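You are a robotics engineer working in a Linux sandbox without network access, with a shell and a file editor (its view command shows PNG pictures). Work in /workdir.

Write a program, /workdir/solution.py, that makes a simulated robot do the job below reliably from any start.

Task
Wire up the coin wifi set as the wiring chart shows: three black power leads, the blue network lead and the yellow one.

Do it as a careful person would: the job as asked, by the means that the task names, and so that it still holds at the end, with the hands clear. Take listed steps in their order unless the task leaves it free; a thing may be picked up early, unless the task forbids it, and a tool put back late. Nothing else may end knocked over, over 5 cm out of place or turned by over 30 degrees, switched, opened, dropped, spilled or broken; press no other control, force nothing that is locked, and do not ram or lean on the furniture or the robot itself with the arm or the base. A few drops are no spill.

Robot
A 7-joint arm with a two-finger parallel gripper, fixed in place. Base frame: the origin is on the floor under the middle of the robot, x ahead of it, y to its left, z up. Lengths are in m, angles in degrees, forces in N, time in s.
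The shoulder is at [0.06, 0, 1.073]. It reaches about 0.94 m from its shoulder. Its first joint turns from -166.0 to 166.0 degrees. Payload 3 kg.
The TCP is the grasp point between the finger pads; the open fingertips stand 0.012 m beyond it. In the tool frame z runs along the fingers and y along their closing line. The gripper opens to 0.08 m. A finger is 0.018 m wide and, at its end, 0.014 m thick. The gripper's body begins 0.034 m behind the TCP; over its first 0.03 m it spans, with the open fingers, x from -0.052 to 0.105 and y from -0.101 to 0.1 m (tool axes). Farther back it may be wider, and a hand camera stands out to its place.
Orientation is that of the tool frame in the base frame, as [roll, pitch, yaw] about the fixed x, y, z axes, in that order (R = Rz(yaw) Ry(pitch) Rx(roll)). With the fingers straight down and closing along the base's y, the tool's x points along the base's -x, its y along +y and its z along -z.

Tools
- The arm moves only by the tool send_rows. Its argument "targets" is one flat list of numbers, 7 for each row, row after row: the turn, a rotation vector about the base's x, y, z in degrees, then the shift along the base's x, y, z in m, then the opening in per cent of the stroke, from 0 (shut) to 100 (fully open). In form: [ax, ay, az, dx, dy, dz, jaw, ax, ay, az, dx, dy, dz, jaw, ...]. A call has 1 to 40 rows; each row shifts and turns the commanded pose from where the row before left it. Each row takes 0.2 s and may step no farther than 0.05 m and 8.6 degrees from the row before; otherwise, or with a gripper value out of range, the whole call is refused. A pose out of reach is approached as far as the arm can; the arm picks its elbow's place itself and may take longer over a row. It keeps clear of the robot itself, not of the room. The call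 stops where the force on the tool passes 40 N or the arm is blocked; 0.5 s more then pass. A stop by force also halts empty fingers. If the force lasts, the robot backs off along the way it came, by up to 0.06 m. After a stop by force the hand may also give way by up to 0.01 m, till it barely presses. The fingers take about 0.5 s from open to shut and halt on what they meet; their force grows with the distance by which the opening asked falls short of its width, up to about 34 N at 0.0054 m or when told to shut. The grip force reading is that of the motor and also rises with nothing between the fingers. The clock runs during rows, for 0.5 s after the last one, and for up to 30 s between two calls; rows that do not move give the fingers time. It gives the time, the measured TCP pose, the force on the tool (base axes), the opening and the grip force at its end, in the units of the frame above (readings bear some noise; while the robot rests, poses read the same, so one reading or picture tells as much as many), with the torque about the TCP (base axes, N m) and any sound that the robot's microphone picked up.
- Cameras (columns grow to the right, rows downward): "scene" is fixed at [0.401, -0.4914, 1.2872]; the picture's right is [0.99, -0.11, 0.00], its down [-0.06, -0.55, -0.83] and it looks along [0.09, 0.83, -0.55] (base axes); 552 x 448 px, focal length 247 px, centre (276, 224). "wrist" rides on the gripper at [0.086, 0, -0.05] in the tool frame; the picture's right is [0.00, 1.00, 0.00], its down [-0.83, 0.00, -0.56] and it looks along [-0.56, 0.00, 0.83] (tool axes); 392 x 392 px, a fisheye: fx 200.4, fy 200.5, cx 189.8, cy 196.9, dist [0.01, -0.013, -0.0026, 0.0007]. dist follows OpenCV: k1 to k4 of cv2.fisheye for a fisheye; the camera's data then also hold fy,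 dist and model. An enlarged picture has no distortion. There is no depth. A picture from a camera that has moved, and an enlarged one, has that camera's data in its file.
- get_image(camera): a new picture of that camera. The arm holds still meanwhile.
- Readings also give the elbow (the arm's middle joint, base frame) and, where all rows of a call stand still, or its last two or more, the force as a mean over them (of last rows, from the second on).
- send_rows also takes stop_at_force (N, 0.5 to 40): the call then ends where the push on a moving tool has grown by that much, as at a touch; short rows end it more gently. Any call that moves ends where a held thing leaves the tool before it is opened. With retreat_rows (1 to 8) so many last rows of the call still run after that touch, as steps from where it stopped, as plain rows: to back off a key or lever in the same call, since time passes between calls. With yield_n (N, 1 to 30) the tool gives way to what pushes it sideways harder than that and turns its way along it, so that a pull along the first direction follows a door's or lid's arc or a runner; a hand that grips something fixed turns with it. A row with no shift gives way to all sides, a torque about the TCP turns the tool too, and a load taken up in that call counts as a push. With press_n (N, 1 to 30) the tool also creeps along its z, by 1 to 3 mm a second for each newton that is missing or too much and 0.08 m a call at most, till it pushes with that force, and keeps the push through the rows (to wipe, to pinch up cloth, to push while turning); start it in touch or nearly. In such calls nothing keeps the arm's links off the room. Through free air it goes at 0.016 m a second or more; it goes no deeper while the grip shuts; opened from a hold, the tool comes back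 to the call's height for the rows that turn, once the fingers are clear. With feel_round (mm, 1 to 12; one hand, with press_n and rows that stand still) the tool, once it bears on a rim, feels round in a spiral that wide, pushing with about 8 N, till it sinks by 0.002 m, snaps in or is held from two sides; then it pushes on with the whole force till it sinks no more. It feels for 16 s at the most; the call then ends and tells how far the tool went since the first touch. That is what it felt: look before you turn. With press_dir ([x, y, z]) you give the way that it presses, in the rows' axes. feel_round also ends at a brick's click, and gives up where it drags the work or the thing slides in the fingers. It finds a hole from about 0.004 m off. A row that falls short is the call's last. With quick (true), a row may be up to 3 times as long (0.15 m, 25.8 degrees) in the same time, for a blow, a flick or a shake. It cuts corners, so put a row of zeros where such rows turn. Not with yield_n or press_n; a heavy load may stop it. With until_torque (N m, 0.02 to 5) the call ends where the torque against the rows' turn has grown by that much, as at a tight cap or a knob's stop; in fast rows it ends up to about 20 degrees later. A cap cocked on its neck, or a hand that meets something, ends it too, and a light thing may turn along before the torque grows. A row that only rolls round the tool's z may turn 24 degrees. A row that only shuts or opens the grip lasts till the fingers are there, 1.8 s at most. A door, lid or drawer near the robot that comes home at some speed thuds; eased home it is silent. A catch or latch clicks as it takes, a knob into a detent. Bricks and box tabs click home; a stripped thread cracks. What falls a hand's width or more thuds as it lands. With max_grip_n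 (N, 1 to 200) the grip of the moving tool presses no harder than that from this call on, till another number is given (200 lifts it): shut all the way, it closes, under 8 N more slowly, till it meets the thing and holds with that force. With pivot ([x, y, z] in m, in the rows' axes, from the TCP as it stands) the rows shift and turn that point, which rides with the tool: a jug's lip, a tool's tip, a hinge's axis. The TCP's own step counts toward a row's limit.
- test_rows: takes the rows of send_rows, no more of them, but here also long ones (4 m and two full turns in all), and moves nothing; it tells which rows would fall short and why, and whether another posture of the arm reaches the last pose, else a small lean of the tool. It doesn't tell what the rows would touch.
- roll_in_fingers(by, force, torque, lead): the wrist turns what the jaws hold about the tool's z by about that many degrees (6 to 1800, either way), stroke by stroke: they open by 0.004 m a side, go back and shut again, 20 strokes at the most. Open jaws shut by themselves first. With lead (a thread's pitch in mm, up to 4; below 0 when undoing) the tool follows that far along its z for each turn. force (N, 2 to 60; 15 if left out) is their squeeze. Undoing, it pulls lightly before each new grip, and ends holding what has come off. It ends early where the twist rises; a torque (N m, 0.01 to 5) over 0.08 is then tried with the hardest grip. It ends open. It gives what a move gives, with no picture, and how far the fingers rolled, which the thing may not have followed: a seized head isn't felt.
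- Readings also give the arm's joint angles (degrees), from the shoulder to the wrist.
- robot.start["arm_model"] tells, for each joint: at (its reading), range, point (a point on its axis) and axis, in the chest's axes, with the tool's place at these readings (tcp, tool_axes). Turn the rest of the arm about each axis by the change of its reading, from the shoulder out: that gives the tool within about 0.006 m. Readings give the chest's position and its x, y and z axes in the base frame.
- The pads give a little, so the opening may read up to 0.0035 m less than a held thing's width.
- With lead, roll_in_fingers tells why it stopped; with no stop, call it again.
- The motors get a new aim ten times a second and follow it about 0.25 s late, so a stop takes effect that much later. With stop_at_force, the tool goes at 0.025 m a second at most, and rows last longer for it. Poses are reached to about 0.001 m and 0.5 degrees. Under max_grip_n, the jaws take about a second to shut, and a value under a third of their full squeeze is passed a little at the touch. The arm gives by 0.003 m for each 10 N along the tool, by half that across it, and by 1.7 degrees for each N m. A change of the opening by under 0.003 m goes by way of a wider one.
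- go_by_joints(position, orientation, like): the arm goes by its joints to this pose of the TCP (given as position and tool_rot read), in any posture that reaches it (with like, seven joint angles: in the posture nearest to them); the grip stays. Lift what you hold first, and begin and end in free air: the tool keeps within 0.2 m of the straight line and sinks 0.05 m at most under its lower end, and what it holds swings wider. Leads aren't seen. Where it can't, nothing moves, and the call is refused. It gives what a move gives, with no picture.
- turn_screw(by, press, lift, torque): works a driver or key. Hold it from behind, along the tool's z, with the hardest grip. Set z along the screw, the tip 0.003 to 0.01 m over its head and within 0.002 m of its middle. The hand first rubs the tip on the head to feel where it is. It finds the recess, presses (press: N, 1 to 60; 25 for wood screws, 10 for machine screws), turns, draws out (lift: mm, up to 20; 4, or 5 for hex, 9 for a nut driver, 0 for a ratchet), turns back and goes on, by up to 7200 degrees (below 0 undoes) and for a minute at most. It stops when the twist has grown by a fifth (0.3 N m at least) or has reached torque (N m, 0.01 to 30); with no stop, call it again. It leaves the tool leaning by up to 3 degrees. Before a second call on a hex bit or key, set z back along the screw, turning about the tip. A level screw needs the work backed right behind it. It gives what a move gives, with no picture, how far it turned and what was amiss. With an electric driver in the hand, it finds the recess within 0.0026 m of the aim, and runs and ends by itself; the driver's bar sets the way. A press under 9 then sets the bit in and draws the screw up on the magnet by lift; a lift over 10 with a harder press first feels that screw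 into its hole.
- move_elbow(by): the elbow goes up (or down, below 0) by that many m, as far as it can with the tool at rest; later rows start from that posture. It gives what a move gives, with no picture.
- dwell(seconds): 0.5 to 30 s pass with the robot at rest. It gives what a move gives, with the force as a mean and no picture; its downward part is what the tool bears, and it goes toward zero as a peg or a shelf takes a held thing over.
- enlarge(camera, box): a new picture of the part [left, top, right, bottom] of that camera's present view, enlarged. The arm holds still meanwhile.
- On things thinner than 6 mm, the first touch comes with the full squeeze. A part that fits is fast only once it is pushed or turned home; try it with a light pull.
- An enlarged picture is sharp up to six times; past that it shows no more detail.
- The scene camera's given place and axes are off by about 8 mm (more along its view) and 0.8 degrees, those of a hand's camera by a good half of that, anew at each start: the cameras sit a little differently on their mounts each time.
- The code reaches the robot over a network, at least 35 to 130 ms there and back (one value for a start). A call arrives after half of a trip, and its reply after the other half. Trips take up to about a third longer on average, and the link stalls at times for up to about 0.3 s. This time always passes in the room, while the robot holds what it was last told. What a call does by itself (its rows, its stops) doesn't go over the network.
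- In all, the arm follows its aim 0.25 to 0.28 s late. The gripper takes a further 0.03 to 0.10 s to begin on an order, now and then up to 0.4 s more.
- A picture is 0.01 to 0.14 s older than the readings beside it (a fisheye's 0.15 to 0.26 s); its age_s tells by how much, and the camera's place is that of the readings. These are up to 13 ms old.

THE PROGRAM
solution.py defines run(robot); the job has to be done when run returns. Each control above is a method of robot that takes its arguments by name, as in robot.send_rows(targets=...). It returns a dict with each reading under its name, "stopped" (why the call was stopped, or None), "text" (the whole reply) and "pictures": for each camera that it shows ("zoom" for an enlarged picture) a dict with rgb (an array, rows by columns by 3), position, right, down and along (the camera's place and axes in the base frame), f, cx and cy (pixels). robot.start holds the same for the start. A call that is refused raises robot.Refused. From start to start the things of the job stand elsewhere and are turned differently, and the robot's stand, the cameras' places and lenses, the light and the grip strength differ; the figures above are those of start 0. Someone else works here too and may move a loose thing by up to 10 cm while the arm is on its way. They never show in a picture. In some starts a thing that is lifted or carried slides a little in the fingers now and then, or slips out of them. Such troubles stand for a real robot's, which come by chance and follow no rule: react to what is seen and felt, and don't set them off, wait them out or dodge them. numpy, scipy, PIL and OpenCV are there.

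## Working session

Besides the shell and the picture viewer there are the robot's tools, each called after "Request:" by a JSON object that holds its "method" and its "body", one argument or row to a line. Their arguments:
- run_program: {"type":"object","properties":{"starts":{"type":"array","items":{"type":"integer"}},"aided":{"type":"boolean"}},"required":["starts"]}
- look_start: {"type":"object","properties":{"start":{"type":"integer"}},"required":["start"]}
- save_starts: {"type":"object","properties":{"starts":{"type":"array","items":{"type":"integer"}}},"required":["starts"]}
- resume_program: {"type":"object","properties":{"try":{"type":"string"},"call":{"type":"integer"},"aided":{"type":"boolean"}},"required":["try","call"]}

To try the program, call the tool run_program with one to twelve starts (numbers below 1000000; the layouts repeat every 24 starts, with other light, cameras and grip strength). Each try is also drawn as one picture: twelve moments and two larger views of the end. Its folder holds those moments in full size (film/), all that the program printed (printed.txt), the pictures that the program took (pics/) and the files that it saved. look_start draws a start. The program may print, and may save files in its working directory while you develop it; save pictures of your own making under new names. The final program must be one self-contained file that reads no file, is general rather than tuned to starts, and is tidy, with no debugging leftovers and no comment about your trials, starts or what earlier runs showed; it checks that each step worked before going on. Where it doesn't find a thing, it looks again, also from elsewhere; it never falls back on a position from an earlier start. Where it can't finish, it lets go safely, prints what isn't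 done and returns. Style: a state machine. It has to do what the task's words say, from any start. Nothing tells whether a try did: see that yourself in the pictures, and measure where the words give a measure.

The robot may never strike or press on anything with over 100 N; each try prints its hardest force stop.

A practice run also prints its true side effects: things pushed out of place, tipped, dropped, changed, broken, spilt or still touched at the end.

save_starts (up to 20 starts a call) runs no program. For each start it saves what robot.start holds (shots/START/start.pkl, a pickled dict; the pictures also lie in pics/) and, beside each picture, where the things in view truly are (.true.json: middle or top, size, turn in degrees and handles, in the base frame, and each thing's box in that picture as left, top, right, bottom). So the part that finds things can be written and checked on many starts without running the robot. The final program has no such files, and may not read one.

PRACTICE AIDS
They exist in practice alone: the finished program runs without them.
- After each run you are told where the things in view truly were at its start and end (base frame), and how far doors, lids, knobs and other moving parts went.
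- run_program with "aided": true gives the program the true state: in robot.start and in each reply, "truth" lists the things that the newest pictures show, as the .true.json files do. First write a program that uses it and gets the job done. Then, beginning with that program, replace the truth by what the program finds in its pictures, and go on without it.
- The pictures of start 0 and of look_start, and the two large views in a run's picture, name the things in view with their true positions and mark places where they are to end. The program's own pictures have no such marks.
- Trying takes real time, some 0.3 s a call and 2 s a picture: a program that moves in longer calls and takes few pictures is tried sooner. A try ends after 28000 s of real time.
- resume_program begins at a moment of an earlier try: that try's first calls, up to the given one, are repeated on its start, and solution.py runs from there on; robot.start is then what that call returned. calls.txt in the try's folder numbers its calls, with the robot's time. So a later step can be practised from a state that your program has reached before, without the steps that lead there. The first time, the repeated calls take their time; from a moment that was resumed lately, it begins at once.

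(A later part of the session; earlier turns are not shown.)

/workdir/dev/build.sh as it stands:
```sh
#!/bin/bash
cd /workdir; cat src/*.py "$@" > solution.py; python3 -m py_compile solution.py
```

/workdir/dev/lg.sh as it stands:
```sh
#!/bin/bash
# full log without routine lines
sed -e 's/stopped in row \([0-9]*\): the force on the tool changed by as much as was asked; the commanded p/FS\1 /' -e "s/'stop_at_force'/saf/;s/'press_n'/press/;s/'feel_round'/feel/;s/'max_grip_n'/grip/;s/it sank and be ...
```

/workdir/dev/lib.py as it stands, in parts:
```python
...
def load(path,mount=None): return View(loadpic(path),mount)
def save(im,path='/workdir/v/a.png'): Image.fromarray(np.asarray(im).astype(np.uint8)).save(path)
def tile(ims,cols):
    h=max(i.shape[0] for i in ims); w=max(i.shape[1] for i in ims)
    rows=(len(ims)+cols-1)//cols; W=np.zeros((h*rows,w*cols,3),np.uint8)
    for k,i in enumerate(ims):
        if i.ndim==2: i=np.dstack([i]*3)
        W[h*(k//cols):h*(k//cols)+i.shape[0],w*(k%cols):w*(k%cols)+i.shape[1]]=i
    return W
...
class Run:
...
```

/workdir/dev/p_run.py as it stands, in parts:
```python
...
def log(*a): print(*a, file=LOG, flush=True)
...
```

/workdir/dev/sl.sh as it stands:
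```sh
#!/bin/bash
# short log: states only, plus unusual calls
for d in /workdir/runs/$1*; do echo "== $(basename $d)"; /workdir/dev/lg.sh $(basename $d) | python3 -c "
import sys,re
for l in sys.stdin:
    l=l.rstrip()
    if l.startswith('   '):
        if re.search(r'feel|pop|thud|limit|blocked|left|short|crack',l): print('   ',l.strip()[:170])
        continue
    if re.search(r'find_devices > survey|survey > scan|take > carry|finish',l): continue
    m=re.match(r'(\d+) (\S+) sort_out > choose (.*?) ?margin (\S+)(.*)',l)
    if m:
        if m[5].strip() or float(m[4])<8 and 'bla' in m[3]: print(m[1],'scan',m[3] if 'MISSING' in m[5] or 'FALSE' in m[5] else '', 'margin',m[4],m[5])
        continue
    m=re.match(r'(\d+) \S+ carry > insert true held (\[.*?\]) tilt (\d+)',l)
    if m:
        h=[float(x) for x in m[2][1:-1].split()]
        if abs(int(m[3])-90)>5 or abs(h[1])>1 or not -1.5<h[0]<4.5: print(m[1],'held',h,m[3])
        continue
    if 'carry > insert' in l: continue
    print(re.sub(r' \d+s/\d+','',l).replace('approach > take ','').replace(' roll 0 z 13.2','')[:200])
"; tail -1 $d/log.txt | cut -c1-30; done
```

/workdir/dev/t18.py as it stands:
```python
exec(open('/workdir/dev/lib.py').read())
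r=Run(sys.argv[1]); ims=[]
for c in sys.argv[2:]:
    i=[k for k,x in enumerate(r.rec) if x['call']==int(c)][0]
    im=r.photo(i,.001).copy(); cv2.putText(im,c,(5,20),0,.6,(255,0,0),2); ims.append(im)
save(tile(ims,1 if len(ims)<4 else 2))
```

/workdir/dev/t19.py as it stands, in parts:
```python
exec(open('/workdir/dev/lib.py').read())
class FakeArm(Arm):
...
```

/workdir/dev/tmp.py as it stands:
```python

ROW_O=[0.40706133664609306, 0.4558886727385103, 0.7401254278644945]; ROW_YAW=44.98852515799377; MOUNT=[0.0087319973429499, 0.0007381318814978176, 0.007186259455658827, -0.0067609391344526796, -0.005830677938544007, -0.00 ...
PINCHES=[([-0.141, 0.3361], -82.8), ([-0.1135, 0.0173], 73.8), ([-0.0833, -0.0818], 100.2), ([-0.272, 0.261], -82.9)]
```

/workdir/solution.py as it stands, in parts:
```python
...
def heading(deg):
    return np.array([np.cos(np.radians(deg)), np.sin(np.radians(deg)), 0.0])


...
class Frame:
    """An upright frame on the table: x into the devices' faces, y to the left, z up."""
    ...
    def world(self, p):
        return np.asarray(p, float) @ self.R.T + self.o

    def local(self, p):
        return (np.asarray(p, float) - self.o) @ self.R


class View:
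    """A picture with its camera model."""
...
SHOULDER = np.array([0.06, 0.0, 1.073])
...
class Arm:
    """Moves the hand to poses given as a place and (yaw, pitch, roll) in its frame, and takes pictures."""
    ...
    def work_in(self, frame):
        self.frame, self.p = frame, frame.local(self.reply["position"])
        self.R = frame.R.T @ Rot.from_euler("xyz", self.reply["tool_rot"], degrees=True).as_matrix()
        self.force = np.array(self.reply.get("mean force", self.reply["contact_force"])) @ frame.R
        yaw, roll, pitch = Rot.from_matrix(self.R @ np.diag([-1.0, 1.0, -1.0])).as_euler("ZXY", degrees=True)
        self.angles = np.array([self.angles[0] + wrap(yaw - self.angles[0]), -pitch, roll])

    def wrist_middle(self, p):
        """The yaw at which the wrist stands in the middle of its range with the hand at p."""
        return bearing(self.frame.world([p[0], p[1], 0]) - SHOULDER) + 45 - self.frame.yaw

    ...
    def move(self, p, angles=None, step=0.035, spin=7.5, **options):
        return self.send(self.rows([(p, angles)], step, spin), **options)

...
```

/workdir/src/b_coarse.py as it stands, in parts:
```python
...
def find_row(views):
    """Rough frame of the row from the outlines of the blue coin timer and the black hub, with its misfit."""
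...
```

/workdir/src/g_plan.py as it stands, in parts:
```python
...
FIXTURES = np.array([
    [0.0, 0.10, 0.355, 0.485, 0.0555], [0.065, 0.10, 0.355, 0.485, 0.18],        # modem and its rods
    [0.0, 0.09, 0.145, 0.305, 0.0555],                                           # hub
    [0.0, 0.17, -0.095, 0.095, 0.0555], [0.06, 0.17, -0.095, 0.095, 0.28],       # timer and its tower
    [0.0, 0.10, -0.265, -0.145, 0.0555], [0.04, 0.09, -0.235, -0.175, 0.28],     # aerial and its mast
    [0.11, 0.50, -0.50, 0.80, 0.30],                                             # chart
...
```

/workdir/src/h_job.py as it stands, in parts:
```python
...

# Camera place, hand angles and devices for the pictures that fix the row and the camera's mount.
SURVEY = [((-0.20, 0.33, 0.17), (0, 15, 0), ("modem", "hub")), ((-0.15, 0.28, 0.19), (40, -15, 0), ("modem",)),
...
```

```bash
cd /workdir; dev/sl.sh 014
```

```text
== 014_start27
48 bla(-90,100,74|0.68) -> aerial 24 V cost 1.9  roll -4 z 15.5
67 held [7.9, 0.6, -8.8] 90
90 bla(-145,48,60|0.58) -> hub 24 V cost 0.1 
129 bla(-47,188,-108|0.70) -> None cost 6.7 BACK roll -8 z 16.4
139 take > lay_down gap 0.0106 held [  1.6   0.  -11.3]
144 lay_down > scan
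161 bla(-227,150,-88|0.59) -> hub 9 V cost 0.1 
200 bla(-268,140,-77|0.57) -> modem 9 V cost 0.1 
243 bla(-115,166,-59|0.45) -> hub 5 V cost 3.4  roll 0 z 16.6
261 held [5.7, -0.0, -9.8] 90
284 bla(-98,136,-102|0.63) -> timer 5 V cost 14.4 BACK roll 0 z 16.6
292 take > lay_down gap 0.0106 held [  1.7   0.  -10.2]
297 lay_down > scan
314 bla(-137,114,-81|0.67) -> timer 5 V cost 2.4  roll 0 z 16.6
    335 send {press: 18, feel: 4} [-15.4  60.7  36.3] F [-1.2 -0.1 -0.2] 0.0105 stopped in row 10: sank  snap
357 blu(-108,281,-73|0.90) -> modem LAN cost 2.4  roll 0 z 16.6
399 yel(-57,-13,103|0.87) -> None cost 2.8  roll -8 z 16.6
409 take > lay_down gap 0.0139 held [  2.6   0.  -11.6]
414 lay_down > scan
431 approach > choose blu(-171,269,-69|0.85) -> timer NET IN cost 0.1 
435 approach > choose blu(-171,269,-69|0.85) -> timer NET IN cost 4.3 
449 tug > scan blu(-171,269,-69|0.85) cost 4.5 at [-187.4  313. ] to [-220.  340.]
466 blu(-202,297,-67|0.81) -> timer NET IN cost 0.1 
513 tug > scan yel(-99,10,48|0.76) cost 5.3 at [-167.9  -83.6] to [-270. -170.]
    534 send {grip: 200} [-174.6 -104.3   12.3] F [ 0.   0.1 -0.3] 0.0115 stopped in row 1: the force on the tool passed its limit at 40 N (the readings are from af
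537 tug > scan yel(-100,10,50|0.72) cost 5.5 at [-172.6 -104.6] to [-240. -230.]
565 tug > scan yel(-99,9,50|0.73) cost 5.7 at [-177.8 -129. ] to [-250. -250.]
578 scan yel(-146,-100,62|0.61)  margin 8.7  MISSING
590 tug > scan yel(-146,-100,62|0.61) cost 5.2 at [-197.7 -199.8] to [-260. -270.]
618 tug > scan yel(-211,-171,62|0.69) cost 5.3 at [-257.3 -279.8] to [-150. -340.]
631 scan yel(-164,-207,83|0.70) yel(-180,-233,117|0.62)  margin 8.7  FALSE ['yel(-164,-207,83|0.70)', 'yel(-180,-233,117|0.62)']
643 tug > scan yel(-180,-233,117|0.62) cost 4.7 at [-155.  -301.5] to [-120. -340.]
656 scan yel(-141,-250,90|0.61) yel(-153,-271,121|0.56)  margin 8.7  FALSE ['yel(-141,-250,90|0.61)', 'yel(-153,-271,121|0.56)']
656 choose > scan
669 scan yel(-141,-247,90|0.58) yel(-153,-273,119|0.56)  margin 8.7  FALSE ['yel(-153,-273,119|0.56)']
669 choose > scan
682 sort_out > None yel(-141,-246,90|0.77) yel(-156,-268,115|0.60)  margin 8.7 FALSE ['yel(-156,-268,115|0.60)']
682 767s/787 sort_out > None y
== 014_start34
48 bla(-142,130,95|0.64) -> hub 24 V cost 0.1 
87 bla(-178,203,60|0.58) -> aerial 24 V cost 0.1 
126 bla(-280,106,-65|0.49) -> hub 9 V cost 0.1 
144 held [2.2, -0.1, -6.1] 96
179 tug > scan bla(-72,153,-63|0.44) cost 9.4 at [-89.7 404.4] to [-250.  140.]
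192 scan bla(-13,88,-60|0.71) bla(-38,114,142|0.66) bla(-159,161,13|0.40) blu(-168,184,5|1.02) blu(-197,166,-3|0.86) yel(-56,81,32|0.98) yel(-28,33,4|0.92)  margin 7.0  FALSE ['bla(-159,161,13|0.40)'] MISPAIRED RAISED [([-166.6, 182.6, 9.6], 78)]
192 choose > scan
205 scan bla(-17,417,88|0.73) bla(-17,-47,-88|0.71) bla(-14,90,-60|0.70) blu(-168,183,8|1.00) blu(-196,166,-4|0.80) yel(-56,81,34|0.93) yel(-28,33,4|0.89)  margin 13.5  FALSE ['bla(-17,417,88|0.73)', 'bla(-17,-47,-88|0.71)'] MISPAIRED RAISED [([-166.6, 182.6, 9.6], 78)]
209 approach > choose blu(-168,183,8|1.00) -> modem LAN cost 14.5  roll -12 z 19.5
209 choose > scan
222 scan bla(-9,98,-94|0.86) bla(-13,268,84|0.82) bla(-37,112,140|0.62) blu(-168,183,7|1.00) blu(-196,166,-4|0.80) yel(-56,81,34|0.92) yel(-28,33,4|0.89)  margin 1.7  FALSE ['bla(-9,98,-94|0.86)', 'bla(-13,268,84|0.82)'] RAISED [([-166.6, 182.6, 9.6], 78)]
233 tug > scan bla(-9,98,-94|0.86) cost 7.1 at [-258.5  124.4] to [-210. -130.]
246 scan bla(-14,89,-55|0.65) bla(-99,132,57|0.42) blu(-169,184,3|1.02) blu(-196,167,-1|0.90) yel(-56,81,30|0.99) yel(-28,33,3|0.96)  margin 0.2  MISPAIRED MISSING
246 choose > scan
259 scan bla(-14,418,85|0.73) bla(-16,-49,-88|0.72) bla(-15,90,-56|0.64) blu(-169,184,6|1.00) blu(-196,166,-2|0.88) yel(-56,81,33|0.95) yel(-28,33,3|0.91)  margin 10.0  FALSE ['bla(-14,418,85|0.73)', 'bla(-16,-49,-88|0.72)'] MISPAIRED
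267 tug > scan blu(-196,166,-2|0.88) cost 6.3 at [-207.8  179.1] to [-160.  400.]
280 scan bla(-14,89,-55|0.66) bla(-99,132,58|0.44) blu(-169,187,5|0.98) blu(-196,166,2|0.94) yel(-56,81,31|0.97) yel(-28,33,3|0.96)  margin 8.3  MISPAIRED MISSING
280 choose > scan
293 scan bla(-13,422,82|0.73) bla(-13,-46,-82|0.71) bla(-15,90,-56|0.62) blu(-170,187,5|1.00) blu(-196,166,1|0.95) yel(-56,80,32|0.96) yel(-28,33,3|0.90)  margin 25.0  FALSE ['bla(-13,422,82|0.73)', 'bla(-13,-46,-82|0.71)'] MISPAIRED
297 blu(-170,187,6|1.00) -> modem LAN cost 13.5  roll -12 z 19.2
    314 send {press: 18, feel: 4} [-14.6 389.4  39.2] F [-0.9 -1.1  0.2] 0.0139 stopped in row 10: sank  snap
332 scan bla(-36,119,-70|0.64) bla(-99,133,57|0.52) blu(-105,302,34|0.92) yel(-56,81,31|0.98) yel(-28,33,3|0.96)  margin 6.9  MISPAIRED MISSING
332 choose > scan
345 scan > check_socket ['modem LAN']
352 check_socket > try_hold
370 scan bla(-16,417,86|0.73) bla(-15,-48,-88|0.71) bla(-37,118,-69|0.67) blu(-105,302,34|0.92) yel(-56,80,32|0.96) yel(-28,33,3|0.90)  margin 10.0  FALSE ['bla(-16,417,86|0.73)', 'bla(-15,-48,-88|0.71)']
384 tug > scan blu(-105,302,34|0.92) cost 4.6 at [-139.7  278.6] to [-190.  230.]
397 scan bla(-32,110,-61|0.67) bla(-96,174,65|0.52) blu(-134,258,26|0.81) yel(-56,81,31|0.98) yel(-28,33,3|0.95)  margin 4.9  MISPAIRED MISSING
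397 choose > scan
410 scan bla(-18,-46,-91|0.73) bla(-13,422,80|0.73) bla(-32,110,-60|0.69) blu(-134,258,25|0.82) yel(-55,80,33|0.94) yel(-28,33,4|0.90)  margin 9.5  FALSE ['bla(-18,-46,-91|0.73)', 'bla(-13,422,80|0.73)']
424 tug > scan blu(-134,258,25|0.82) cost 4.5 at [-172.1  240.7] to [-230.  210.]
437 scan bla(-33,111,-62|0.67) bla(-96,174,65|0.52) blu(-180,205,0|0.93) yel(-56,81,30|0.98) yel(-28,33,3|0.95)  margin 4.3  MISPAIRED MISSING
437 choose > scan
450 scan bla(-15,-51,-88|0.73) bla(-15,417,85|0.73) bla(-33,111,-61|0.69) blu(-180,205,0|0.96) yel(-56,80,32|0.97) yel(-28,33,4|0.90)  margin 8.5  FALSE ['bla(-15,-51,-88|0.73)', 'bla(-15,417,85|0.73)']
454 yel(-29,34,4|0.90) -> None cost 0.3 
461 take > lay_down gap 0.0146 held [ 6.   0.  -7.1]
466 lay_down > scan
479 scan bla(-33,113,-59|0.66) blu(-179,203,-2|0.95) yel(-68,79,25|0.98) yel(-90,-36,-4|0.96)  margin 8.5  MISPAIRED RAISED [([-88.2, -35.9, 9.6], 78)] MISSING
479 choose > scan
492 scan bla(-15,418,87|0.73) bla(-15,-48,-88|0.71) bla(-33,113,-59|0.70) blu(-179,203,-2|0.96) yel(-68,79,26|0.94) yel(-89,-37,-2|0.91)  margin 8.5  FALSE ['bla(-15,418,87|0.73)', 'bla(-15,-48,-88|0.71)'] RAISED [([-88.2, -35.9, 9.6], 78)]
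496 blu(-179,203,-2|0.96) -> timer NET IN cost 0.1 
533 scan bla(-35,112,-60|0.69) yel(-67,80,25|0.98) yel(-90,-37,-5|0.97)  margin 8.5  MISPAIRED RAISED [([-88.2, -35.9, 9.6], 78)] MISSING
533 choose > scan
546 scan > check_socket ['timer NET IN']
554 check_socket > try_hold
572 scan bla(-14,-49,-88|0.73) bla(-15,416,89|0.72) bla(-35,112,-60|0.72) yel(-67,80,27|0.94) yel(-89,-37,-2|0.91)  margin 8.5  FALSE ['bla(-14,-49,-88|0.73)', 'bla(-15,416,89|0.72)'] RAISED [([-88.2, -35.9, 9.6], 78)]
    583 send {grip: 200} [-154.   361.6   71.1] F [-0.4  0.3 -0.4] 0.0795  pop
583 tug > scan bla(-14,-49,-88|0.73) cost 10.5 at [-105.1  255.3] to [-280.  590.]
596 scan > check_socket ['modem LAN']
603 check_socket > scan
616 sort_out > None bla(-69,214,-42|0.62) bla(-97,177,65|0.60) bla(-92,219,-57|0.53) blu(-59,377,5|0.96) yel(-67,80,25|0.99) yel(-90,-36,-4|0.97)  margin 0.4 RAISED [([-88.2, -35.9, 9.6], 78)]
616 731s/883 sort_out > None b
```

```bash
cd /workdir && dev/lg.sh 014_start27 | sed -n '/^49[0-9] /,/^600 /p' | cut -c1-200 | head -60; python3 -c "
import pickle
for s in (27,34): print([r['call'] for r in pickle.load(open(f'runs/014_start{s}/rec.pkl','rb'))])"
```

```text
[44, 86, 125, 157, 196, 239, 280, 310, 353, 395, 427, 462, 504, 526, 550, 578, 603, 631, 656, 669, 682]
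[44, 83, 122, 163, 192, 205, 222, 246, 259, 280, 293, 332, 370, 397, 410, 437, 450, 479, 492, 533, 572, 616]
```

```bash
cd /workdir && python3 dev/t18.py 014_start27 280 427 504 526 550 578 631 682;  dev/lg.sh 014_start27 | awk '$1>=504 && $1<=570' | cut -c1-200 | head -40
```

```text
504 584s/613 sort_out > choose yel(-116,35,72|0.81) yel(-99,10,48|0.76)  margin 8.7
       509 send {saf: 3} [-167.1  -83.6   12.1] F [-1.7 -0.3  1.8] 0.0146 FS12 o 
       510 send {grip: 200} [-167.2  -83.5   12.3] F [ 0.6  0.1 -0.6] 0.0025  
513 602s/625 tug > scan yel(-99,10,48|0.76) cost 5.3 at [-167.9  -83.6] to [-270. -170.]
526 606s/633 sort_out > choose yel(-116,35,73|0.81) yel(-100,10,50|0.72)  margin 8.7
       532 send {saf: 3} [-172.6 -104.6   12.9] F [0.1 0.1 0.3] 0.0141  
       533 send {saf: 3} [-173.1 -104.6   11.9] F [ 0.3 -0.7  1.4] 0.0141 FS1 os 
       534 send {grip: 200} [-174.6 -104.3   12.3] F [ 0.   0.1 -0.3] 0.0115 stopped in row 1: the force on the tool passed its limit at 40 N (the readings are from af 
537 625s/642 tug > scan yel(-100,10,50|0.72) cost 5.5 at [-172.6 -104.6] to [-240. -230.]
550 629s/649 sort_out > choose yel(-116,35,73|0.81) yel(-99,9,50|0.73)  margin 8.7
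       556 send {saf: 3} [-176.8 -129.4   12.2] F [ 0.1 -1.   0.5] 0.0142  
       557 send {saf: 3} [-178.2 -128.8   12.4] F [0.4 0.2 0.2] 0.0142  
       558 send {grip: 200} [-178.2 -128.8   12.4] F [-0.3 -0.4 -0.2] 0.0035  
       559 send {saf: 5} [-179.  -127.9   32.5] F [-0.1  0.4 -0.4] 0.0035  
       560 send {saf: 5} [-228.3 -211.4   32.4] F [ 0.7 -0.7  0.2] 0.0035  
       561 send {saf: 5} [-250.9 -248.5   31. ] F [ 0.2  0.8 -0.9] 0.0035  
       562 send {saf: 3} [-250.4 -249.6   22.4] F [-0.6  0.5 -0.9] 0.0035  
       563 send {grip: 200} [-250.6 -249.7   22.4] F [ 0.4 -0.2 -0.1] 0.0195  
565 658s/675 tug > scan yel(-99,9,50|0.73) cost 5.7 at [-177.8 -129. ] to [-250. -250.]
```

View /workdir/v/a.png

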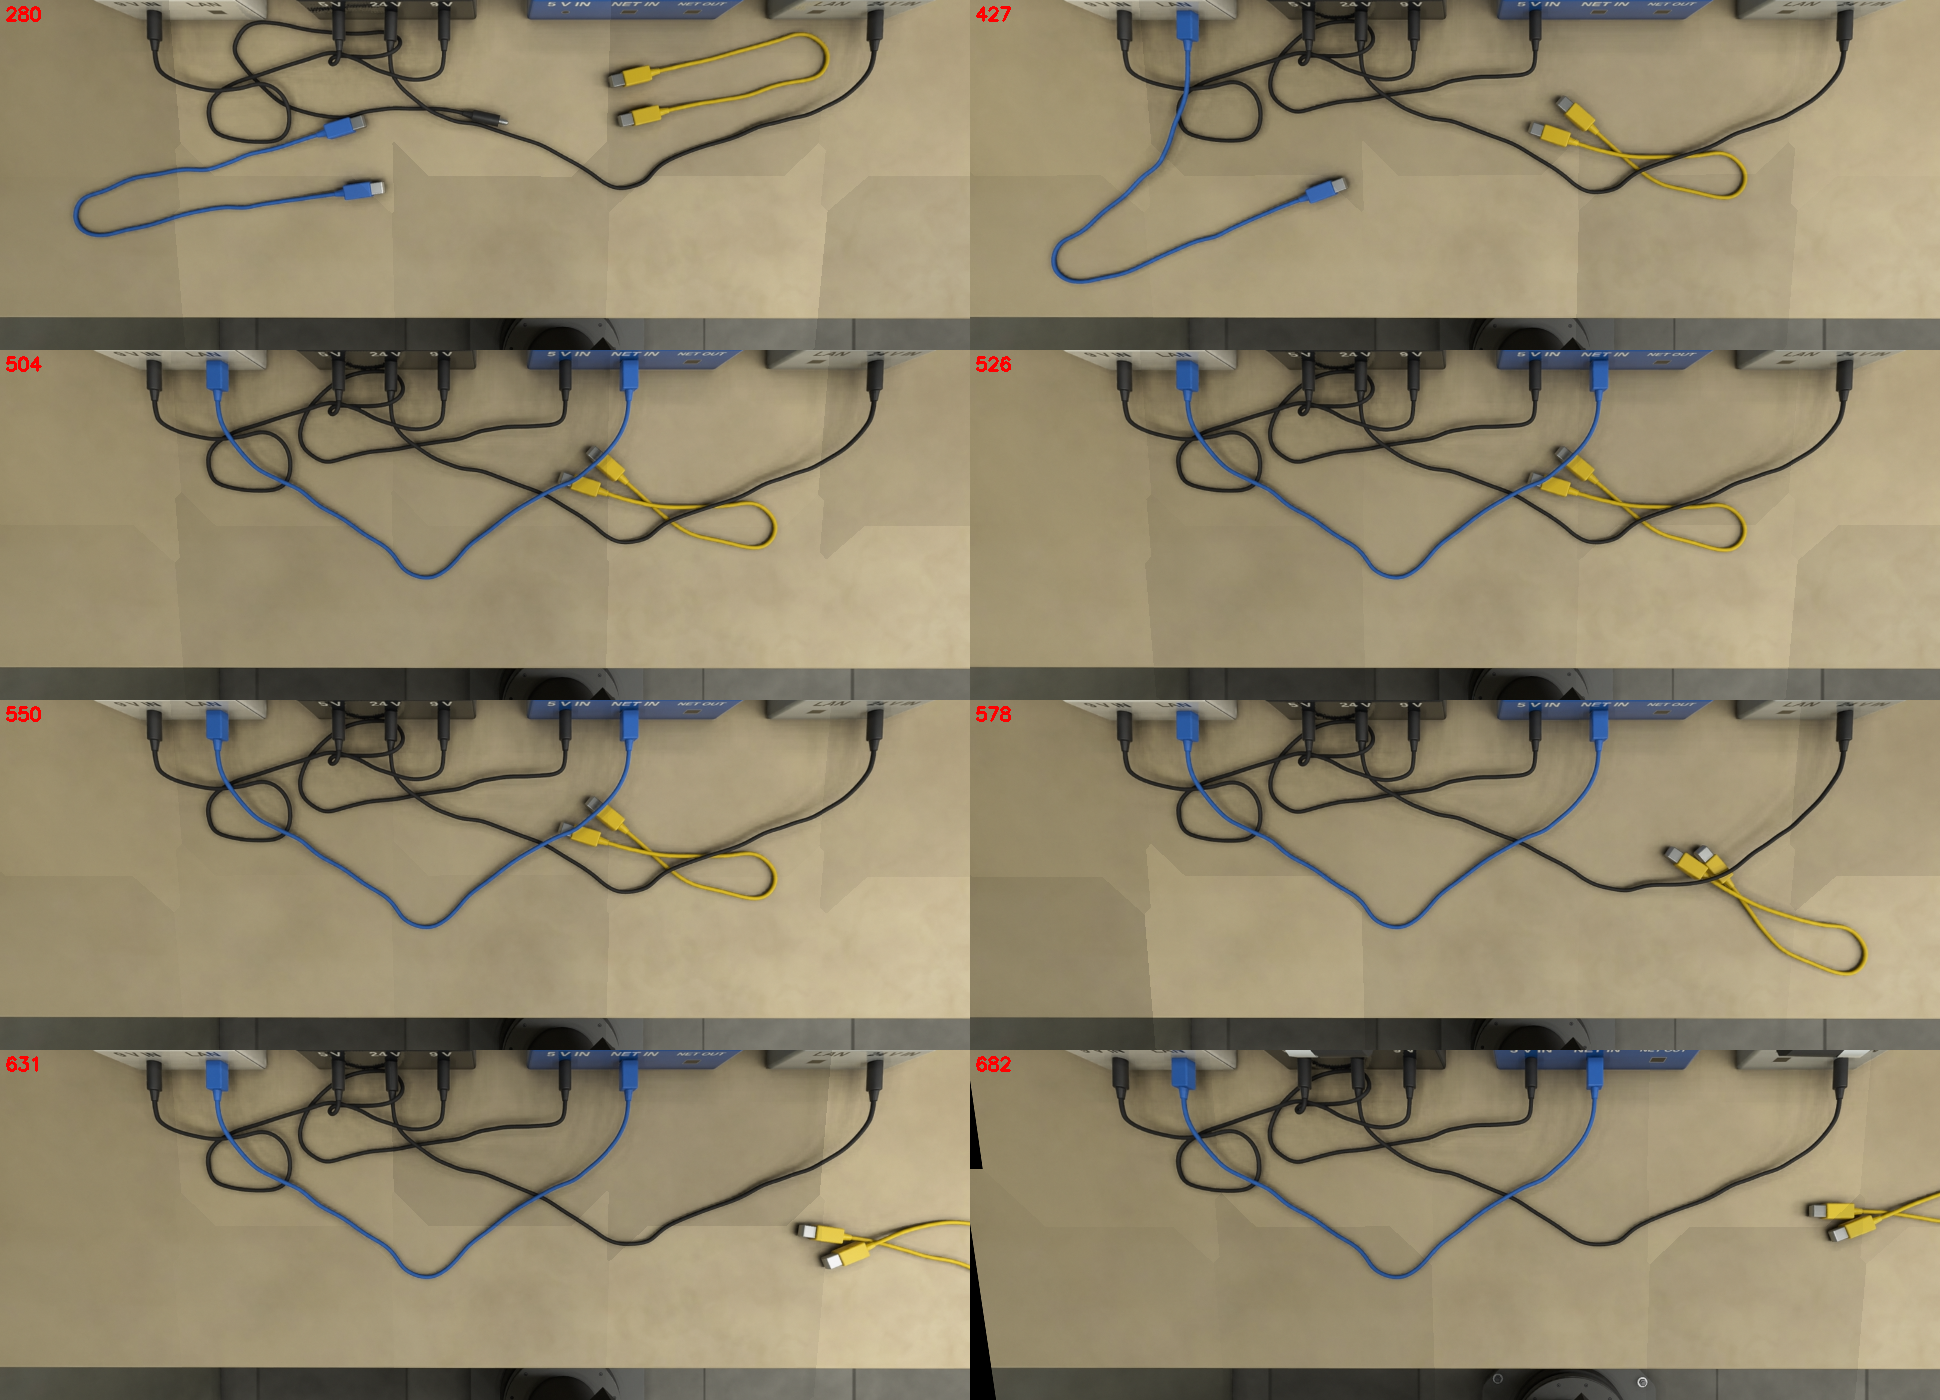

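```bash
cd /workdir && python3 dev/t18.py 014_start34 44 83 122 163 192 205 246 332
```

```text
(no output)
```

View /workdir/v/a.png

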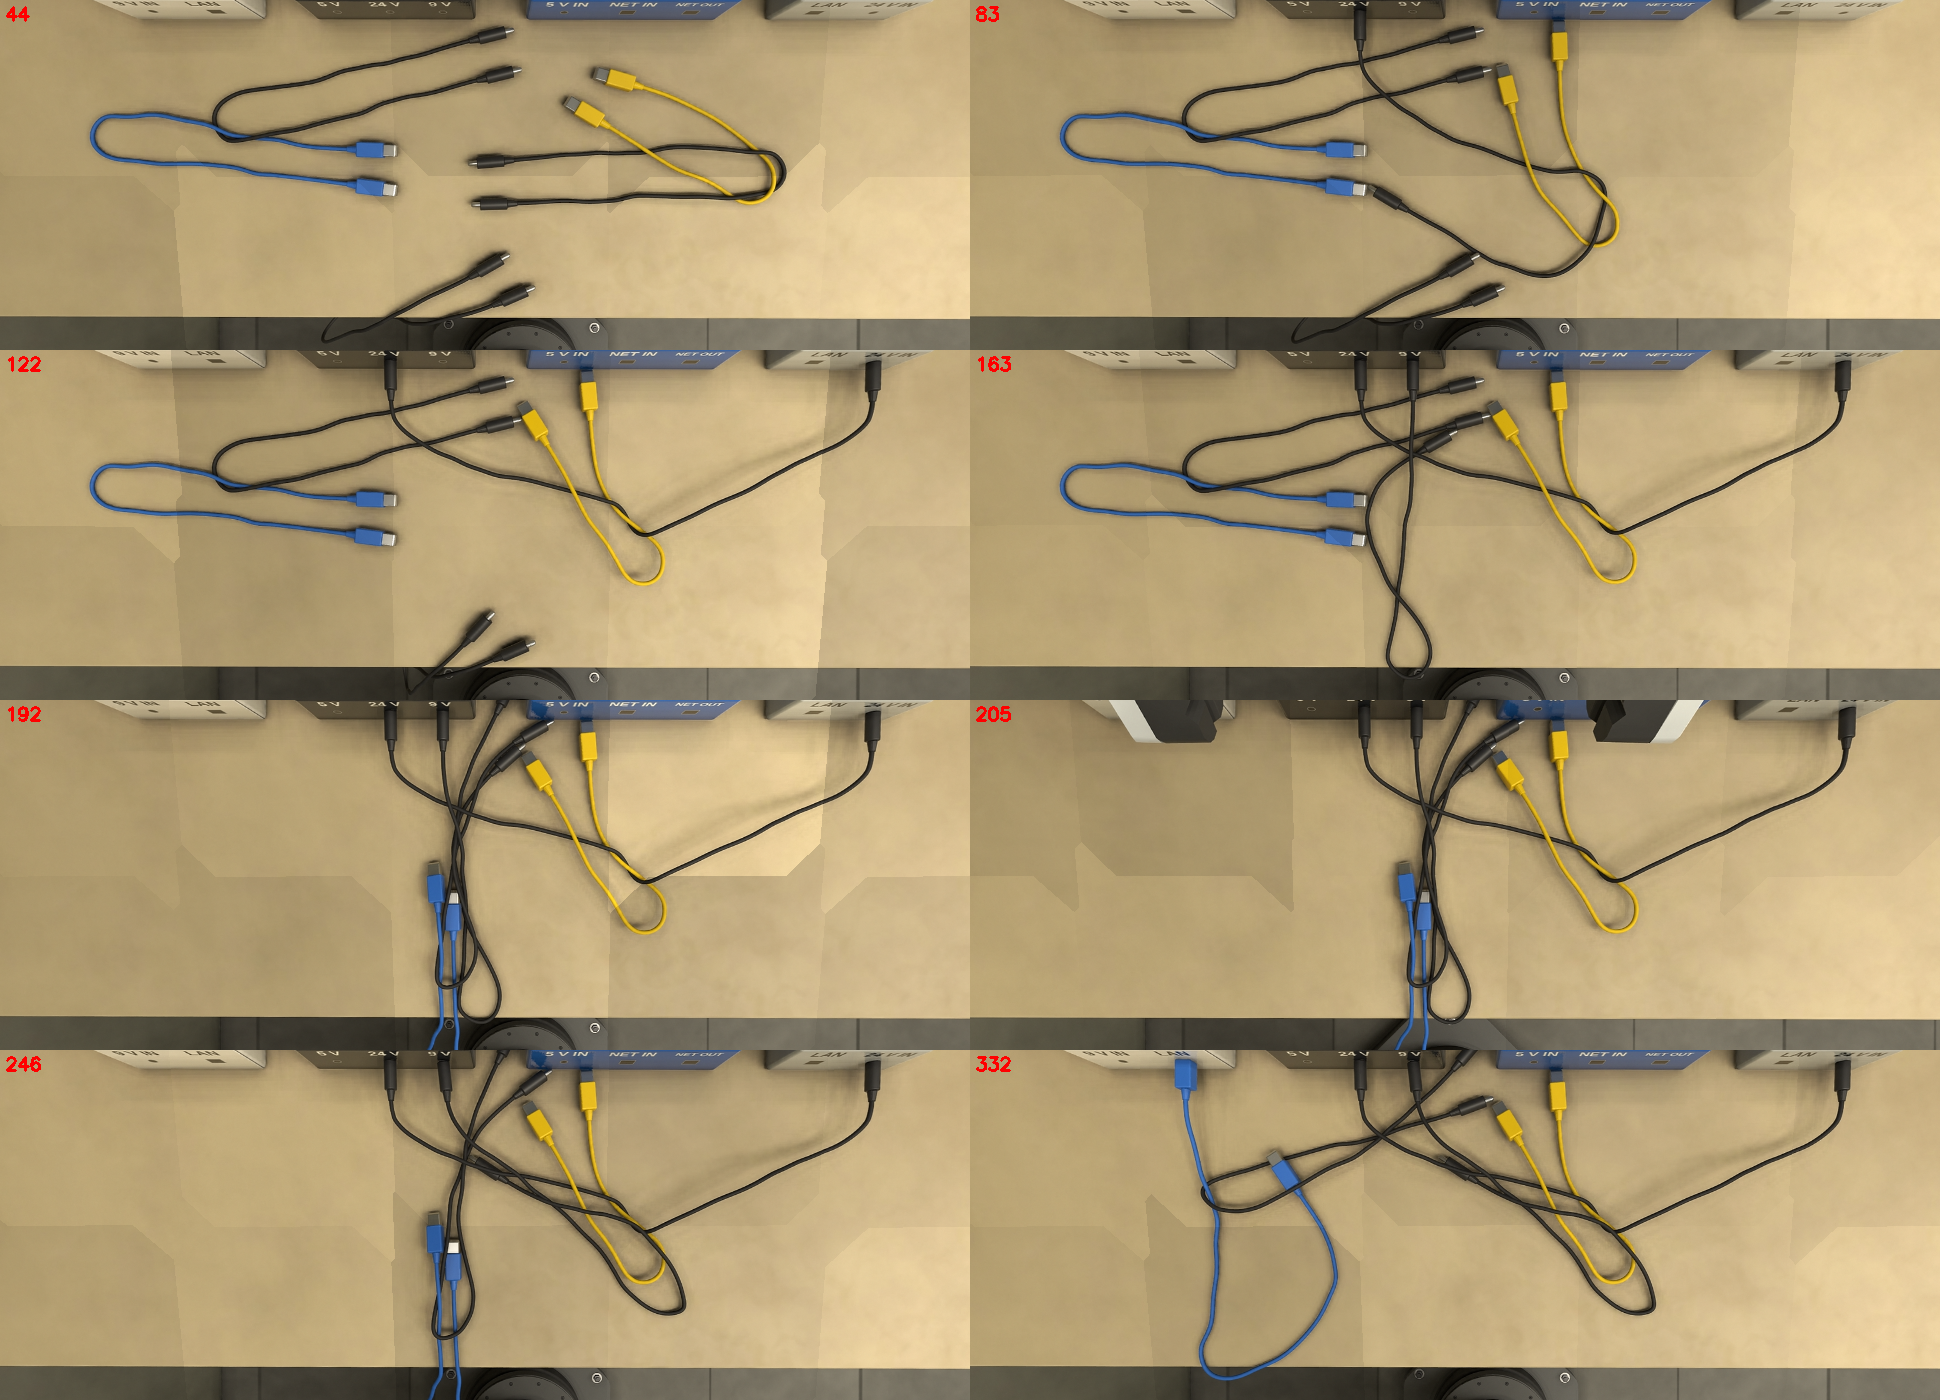

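```bash
cd /workdir && cat > dev/t20.py <<'E'
exec(open('/workdir/dev/lib.py').read())
ims=[]; Q={}
for s in range(24):
    st=pickle.load(open(f'shots/{s}/start.pkl','rb'))
    row,m=find_row([View(p) for p in st['pictures'].values()])
    T={}
    for c in ('scene','wrist'):
        th=json.load(open(f'shots/{s}/pics/000_{c}.true.json'))['things']
        if len(th)>len(T): T=th
    im=np.full((230,480,3),255,np.uint8)
    def px(p):
        q=row.local(p); return int((.65-q[1])*400),int((.03-q[0])*400)
    for x0,x1,y0,y1,z in FIXTURES[[0,2,3,5]]: cv2.rectangle(im,px(row.world([0,y0,0])),px(row.world([.03,y1,0])),(150,150,150),-1)
    cv2.line(im,px(row.world([-.3,-.6,0])),px(row.world([-.3,.7,0])),(0,200,0))
    for t in T:
        col=(0,0,0) if 'power' in t['name'] else (0,80,255) if 'blue' in t['name'] else (230,170,0)
        if 'lead' in t['name']: cv2.polylines(im,[np.array([px(c) for c in t['corners']])],True,col,1,cv2.LINE_AA)
        else: cv2.circle(im,px(t['centre']),3,col,-1)
    sh=row.local(SHOULDER); cv2.putText(im,f'{s} sh {sh[0]:.2f},{sh[1]:.2f} n{len(T)}',(5,160),0,.45,(255,0,0),1)
    ims.append(im[:170])
save(tile(ims,4))
E
python3 dev/t20.py
```

```text
(no output)
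```

View /workdir/v/a.png

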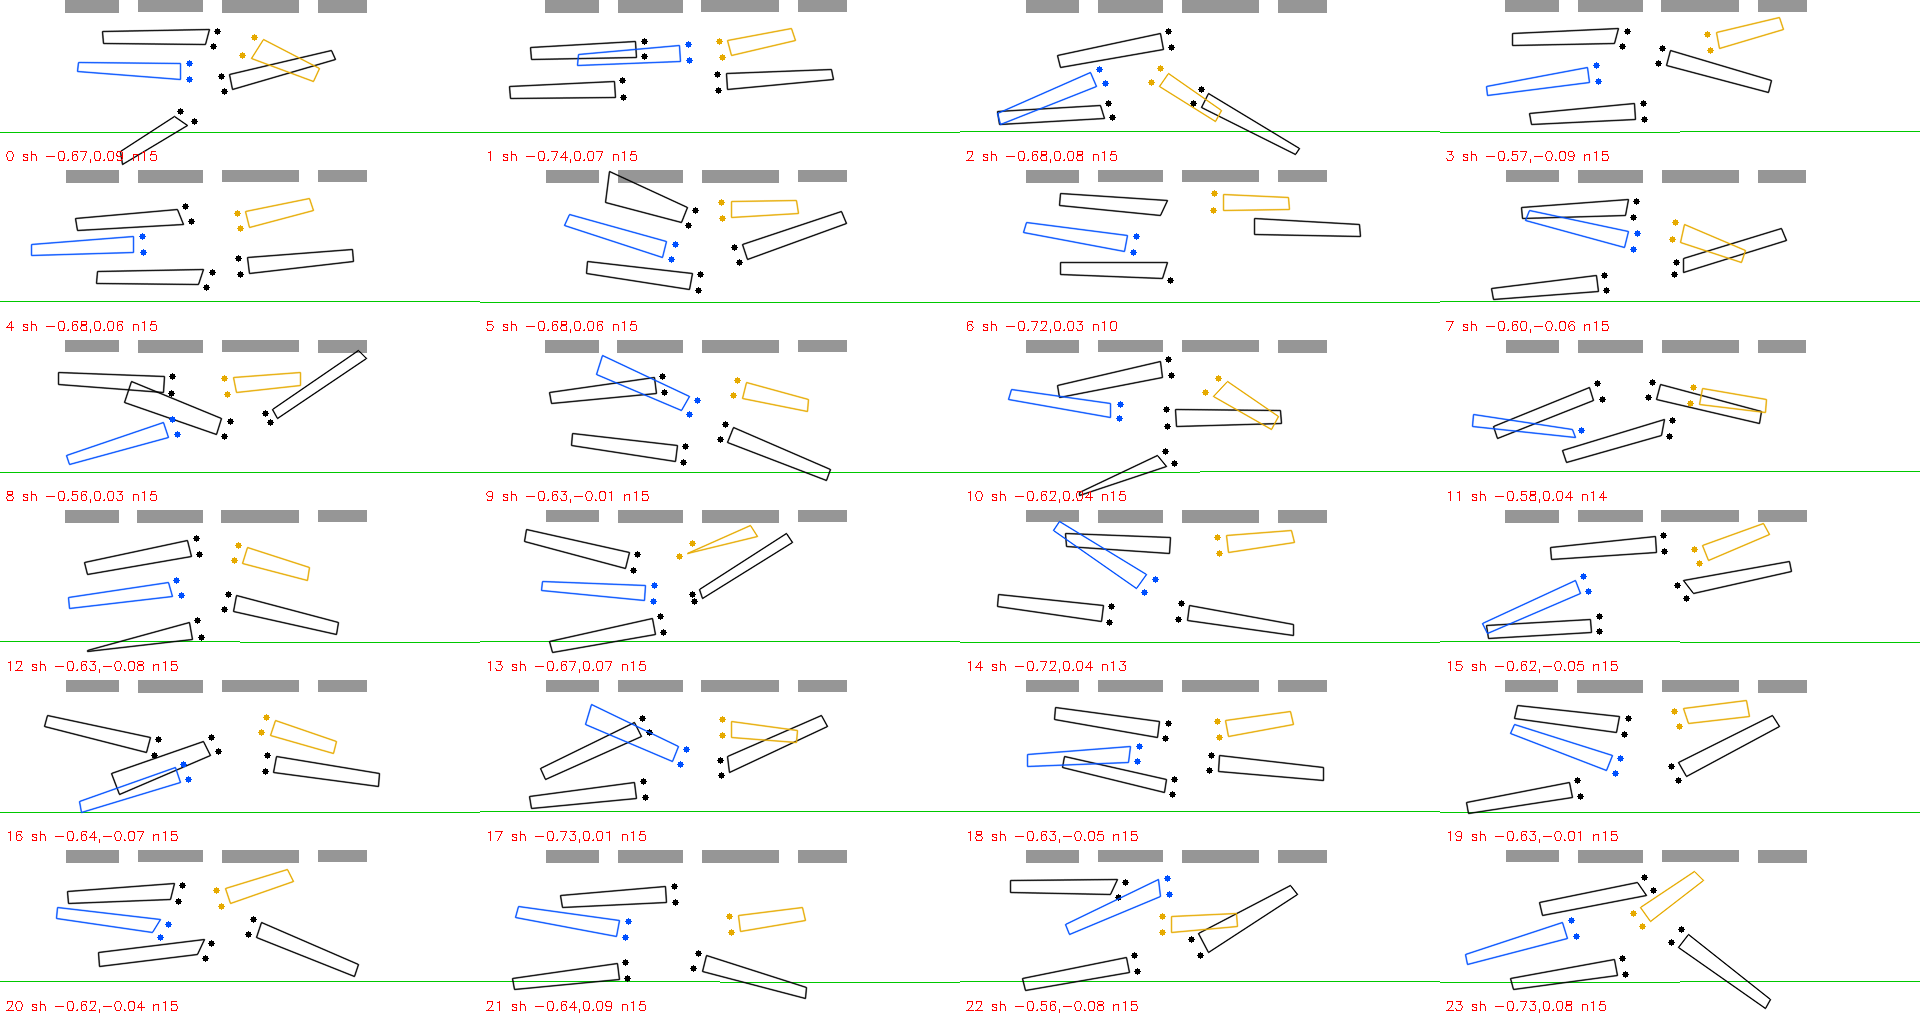

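```bash
cd /workdir && cat > dev/mkres.py <<'E'
exec(open('/workdir/dev/lib.py').read())
r=Run(sys.argv[1])
open('/workdir/dev/tmp.py','w').write(f'\nROW_O={r.row.o.tolist()}; ROW_YAW={r.row.yaw}; MOUNT={r.mount.tolist()}\n')
E
python3 dev/mkres.py 014_start27; cat > dev/p_x7.py <<'E'


def run(robot):
    arm = Arm(robot)
    def show(tag):
        r = arm.reply
        print(tag, np.round(arm.p*1000), np.round(arm.angles), np.round(r['joint angles']), np.round(r['elbow'],2), r['clock'], str(r.get('stopped') or '')[:80], r['text'][-150:] if 'short' in r['text'] else '')
    arm.work_in(Frame(ROW_O, ROW_YAW)); arm.mount = np.array(MOUNT)
    for P in ([-0.25, 0.2, 0.06], [-0.1, 0.3, 0.06]):
        print('middle', arm.wrist_middle(P))
        for yaw in (0, -80, -95, -110, -125, -140, -155):
            arm.move(P, (yaw, 0, 0)); show(yaw)
        arm.move(P, (0, 0, 0)); show(0)
        arm.move([-0.03, 0.45, 0.07], (0, 0, 0)); show('modem')
        arm.move([-0.1, 0.12, 0.37], (0, -28, 0)); show('scan')
    P = [-0.2, -0.1, 0.06]; print('middle', arm.wrist_middle(P))
    for yaw in (100, 180, 200, 220, 240):
        arm.move(P, (yaw, 0, 0)); show(yaw)
    arm.move([-0.1, 0.12, 0.37], (0, -28, 0)); show('scan')
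E
dev/build.sh dev/tmp.py dev/p_x7.py
```

```text
(no output)
```

Request:
{"method": "resume_program", "body": {
  "try": "014_start27",
  "call": 44
}}

```text
start 27: the program ran to its end; ended at 91 s after 27 calls; force stops 0; side effects: none; picture: runs/015_start27/film.png
truly, at the start (base frame, m): power lead middle [0.117, 0.664, 0.742]; power plug middle [0.205, 0.538, 0.746], turned -153.0 degrees; power plug middle [0.241, 0.556, 0.746], turned -153.0 degrees; power lead middle [0.332, 0.312, 0.742]; power plug middle [0.237, 0.444, 0.746], turned 29.0 degrees; power plug middle [0.272, 0.463, 0.746], turned 29.0 degrees; power lead middle [0.007, 0.494, 0.742]; power plug middle [0.113, 0.371, 0.746], turned -132.0 degrees; power plug middle [0.14, 0.401, 0.746], turned -132.0 degrees; blue network lead middle [-0.012, 0.63, 0.742]; blue network plug middle [0.102, 0.52, 0.746], turned -127.0 degrees; blue network plug middle [0.126, 0.552, 0.746], turned -127.0 degrees; yellow network lead middle [0.459, 0.331, 0.743]; yellow network plug middle [0.353, 0.373, 0.746], turned 58.0 degrees; yellow network plug middle [0.374, 0.407, 0.746], turned 58.0 degrees
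truly, at the end (base frame, m): power lead middle [0.117, 0.664, 0.742]; power plug middle [0.205, 0.538, 0.746], turned -153.0 degrees; power plug middle [0.241, 0.556, 0.746], turned -153.0 degrees; power lead middle [0.332, 0.312, 0.742]; power plug middle [0.237, 0.444, 0.746], turned 29.0 degrees; power plug middle [0.272, 0.463, 0.746], turned 29.0 degrees; power lead middle [0.007, 0.494, 0.742]; power plug middle [0.113, 0.371, 0.746], turned -132.0 degrees; power plug middle [0.14, 0.401, 0.746], turned -132.0 degrees; blue network lead middle [-0.012, 0.63, 0.742]; blue network plug middle [0.102, 0.52, 0.746], turned -127.0 degrees; blue network plug middle [0.126, 0.552, 0.746], turned -127.0 degrees; yellow network lead middle [0.459, 0.331, 0.743]; yellow network plug middle [0.353, 0.373, 0.746], turned 58.0 degrees; yellow network plug middle [0.374, 0.407, 0.746], turned 58.0 degrees
0]]
0 [-250.  200.   60.] [ 0.  0. -0.] [130.  19. -36. 149.  37.  19.  14.] [-0.01  0.16  1.35] 48.8  
modem [-31. 451.  71.] [-0. -0. -0.] [110.  62. -32.  69.  33.  58.  30.] [-0.01  0.31  1.16] 51.3  
scan [-99. 119. 369.] [  0. -28.   1.] [106.  12. -47. 100.  15.  99.  12.] [0.08 0.13 1.37] 54.5  
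middle 83.81234522848052
0 [-101.  300.   59.] [-0. -1. -0.] [116.  39. -32. 113.  34.  38.  16.] [-0.01  0.25  1.27] 57.4  
-80 [-100.  302.   61.] [-80.   0.   0.] [128.  46. -45. 112.  48.  43.  89.] [-0.06  0.25  1.25] 60.2  
-95 [-100.  299.   60.] [-95.   0.   0.] [129.  47. -47. 112.  50.  44. 103.] [-0.07  0.24  1.25] 61.1  
-110 [-99. 301.  61.] [-110.   -0.   -0.] [131.  49. -49. 112.  53.  46. 116.] [-0.07  0.25  1.24] 62.3  
-125 [-100.  300.   60.] [-119.   -0.   -0.] [142.  62. -63. 110.  69.  58. 118.] [-0.13  0.24  1.19] 63.5  a turn about the tool's z of: [0.0, -360.0]
chest position: [0.0, -0.0, 1.0731]
chest axes: [[1.0, 0.0001, 0.0], [-0.0001, 1.0, 0.0], [0.0, 0.0, 1.0]]
-140 [-100.  300.   60.] [-119.   -0.   -0.] [142.  62. -63. 110.  69.  58. 118.] [-0.13  0.24  1.19] 64.2   allow a turn about the tool's z of: [0.0, -360.0]
chest position: [0.0, -0.0, 1.0731]
chest axes: [[1.0, 0.0, 0.0], [0.0, 1.0, 0.0], [0.0, 0.0, 1.0]]
-155 [-100.  300.   60.] [-119.   -0.   -0.] [142.  62. -63. 110.  69.  58. 118.] [-0.13  0.24  1.19] 65.0   allow a turn about the tool's z of: [0.0, -360.0]
chest position: [0.0, -0.0, 1.0731]
chest axes: [[1.0, 0.0, 0.0], [0.0, 1.0, 0.0], [0.0, 0.0, 1.0]]
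0 [-101.  300.   60.] [-0. -0.  0.] [134.  51. -52. 111.  57.  48.   4.] [-0.08  0.25  1.23] 68.8  
modem [-30. 449.  71.] [-0. -0. -0.] [119.  68. -47.  68.  49.  64.  24.] [-0.03  0.3   1.14] 70.3  
scan [-101.  122.  367.] [  0. -28.   0.] [127.  23. -73.  99.  25. 103.   4.] [0.03 0.16 1.36] 73.5  
middle 41.31498315464191
100 [-197.  -99.   64.] [100.  -0.  -0.] [  91.   13.  -41.  158.   37.   14. -130.] [0.11 0.13 1.37] 77.0  
180 [-201. -102.   58.] [180.  -0.   0.] [  69.   11.  -22.  160.   22.   11. -200.] [0.14 0.11 1.37] 79.8  
200 [-199.  -99.   61.] [200.   0.  -0.] [  51.    9.   -8.  160.    7.   11. -208.] [0.15 0.1  1.37] 81.0  
220 [-201. -100.   60.] [220.  -0.   0.] [  15.   10.   21.  160.  -20.   10. -210.] [0.18 0.06 1.37] 82.3  
240 [-200. -101.   60.] [240.   0.   0.] [ -18.   17.   48.  157.  -49.   17. -208.] [0.22 0.02 1.36] 83.5  
scan [-100.  121.  371.] [ -0. -28.  -0.] [-75. -12. 135.  98.  15. 101.  13.] [0.08 0.14 1.37] 91.2
```

```bash
cd /workdir && cat > dev/t21.py <<'E'
exec(open('/workdir/dev/lib.py').read())
import re
for name in sys.argv[1:]:
    r=Run(name); E=[]; seen=set()
    lines={int(l.split()[0]):l for l in open(r.dir+'/log.txt') if 'sort_out >' in l}
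    for x in r.rec:
        T=[t for t in x['truth'] if 'plug' in t['name']]
        for c,a,b,yaw,sc in re.findall(r'(\w+)\((-?\d+),(-?\d+),(-?\d+)\|(\S+?)\)',lines[x['call']].split('|  in')[0].split('margin')[0]):
            p=np.array([float(a),float(b)]); q=min((r.row.local(t['centre'])[:2]*1000 for t in T),key=lambda q:np.linalg.norm(q-p))
            if c!='bla': q=q-2.3*heading(float(yaw))[:2]
            key=tuple(np.round(q/15))
            if np.linalg.norm(p-q)<14 and key not in seen: seen.add(key); E.append((*q,*(p-q)))
    E=np.array(E); A=np.c_[np.ones(len(E)),(E[:,0]+150)/100,(E[:,1]-120)/100]
    c=np.linalg.lstsq(A,E[:,2:],rcond=None)[0]; print(name,len(E),'fit dx',c[:,0].round(2),'dy',c[:,1].round(2),'res',(E[:,2:]-A@c).std(0).round(2))
    print(' '.join(f'({e[0]:.0f},{e[1]:.0f}):{e[2]:.0f},{e[3]:.0f}' for e in E[np.argsort(E[:,1])]))
E
python3 dev/t21.py 014_start27 014_start34
```

```text
014_start27 28 fit dx [ 1.01 -0.29 -0.14] dy [-2.16  0.07  1.  ] res [0.75 1.19]
(-157,-262):4,-9 (-142,-243):1,-7 (-183,-225):3,-8 (-164,-201):0,-6 (-190,-172):1,-2 (-210,-167):-1,-4 (-147,-96):1,-4 (-96,-22):1,-3 (-57,-13):1,-3 (-98,14):0,-2 (-117,38):1,-3 (-146,49):2,-2 (-90,101):1,-1 (-129,112):1,-2 (-138,114):1,-1 (-98,137):0,-2 (-269,140):1,-2 (-268,148):2,-1 (-228,150):2,-1 (-93,155):0,-3 (-116,166):1,-1 (-47,189):1,-2 (-85,201):1,-1 (-171,264):1,-2 (-131,269):1,-1 (-125,280):1,-1 (-109,283):1,-3 (-203,298):1,-1
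014_start34 33 fit dx [ 0.43 -0.01  0.19] dy [ 0.73 -0.18 -0.03] res [0.53 0.68]
(-90,-36):0,-0 (-61,0):-0,1 (-95,31):0,1 (-28,32):0,0 (-57,81):1,0 (-72,82):1,1 (-57,85):1,-0 (-12,86):-1,2 (-280,105):1,1 (-275,106):1,1 (-33,110):1,0 (-39,112):1,2 (-37,118):1,1 (-55,120):-0,1 (-51,121):0,1 (-184,126):1,-0 (-16,128):0,1 (-141,129):0,1 (-244,130):0,1 (-99,132):-0,0 (-258,141):-0,1 (-72,153):-0,0 (-196,167):-1,-1 (-96,173):-0,1 (-169,182):1,2 (-178,201):1,2 (-181,205):1,0 (-70,214):1,-0 (-92,218):-0,1 (-130,249):1,1 (-167,249):1,1 (-106,302):1,0 (-60,378):1,-1
```

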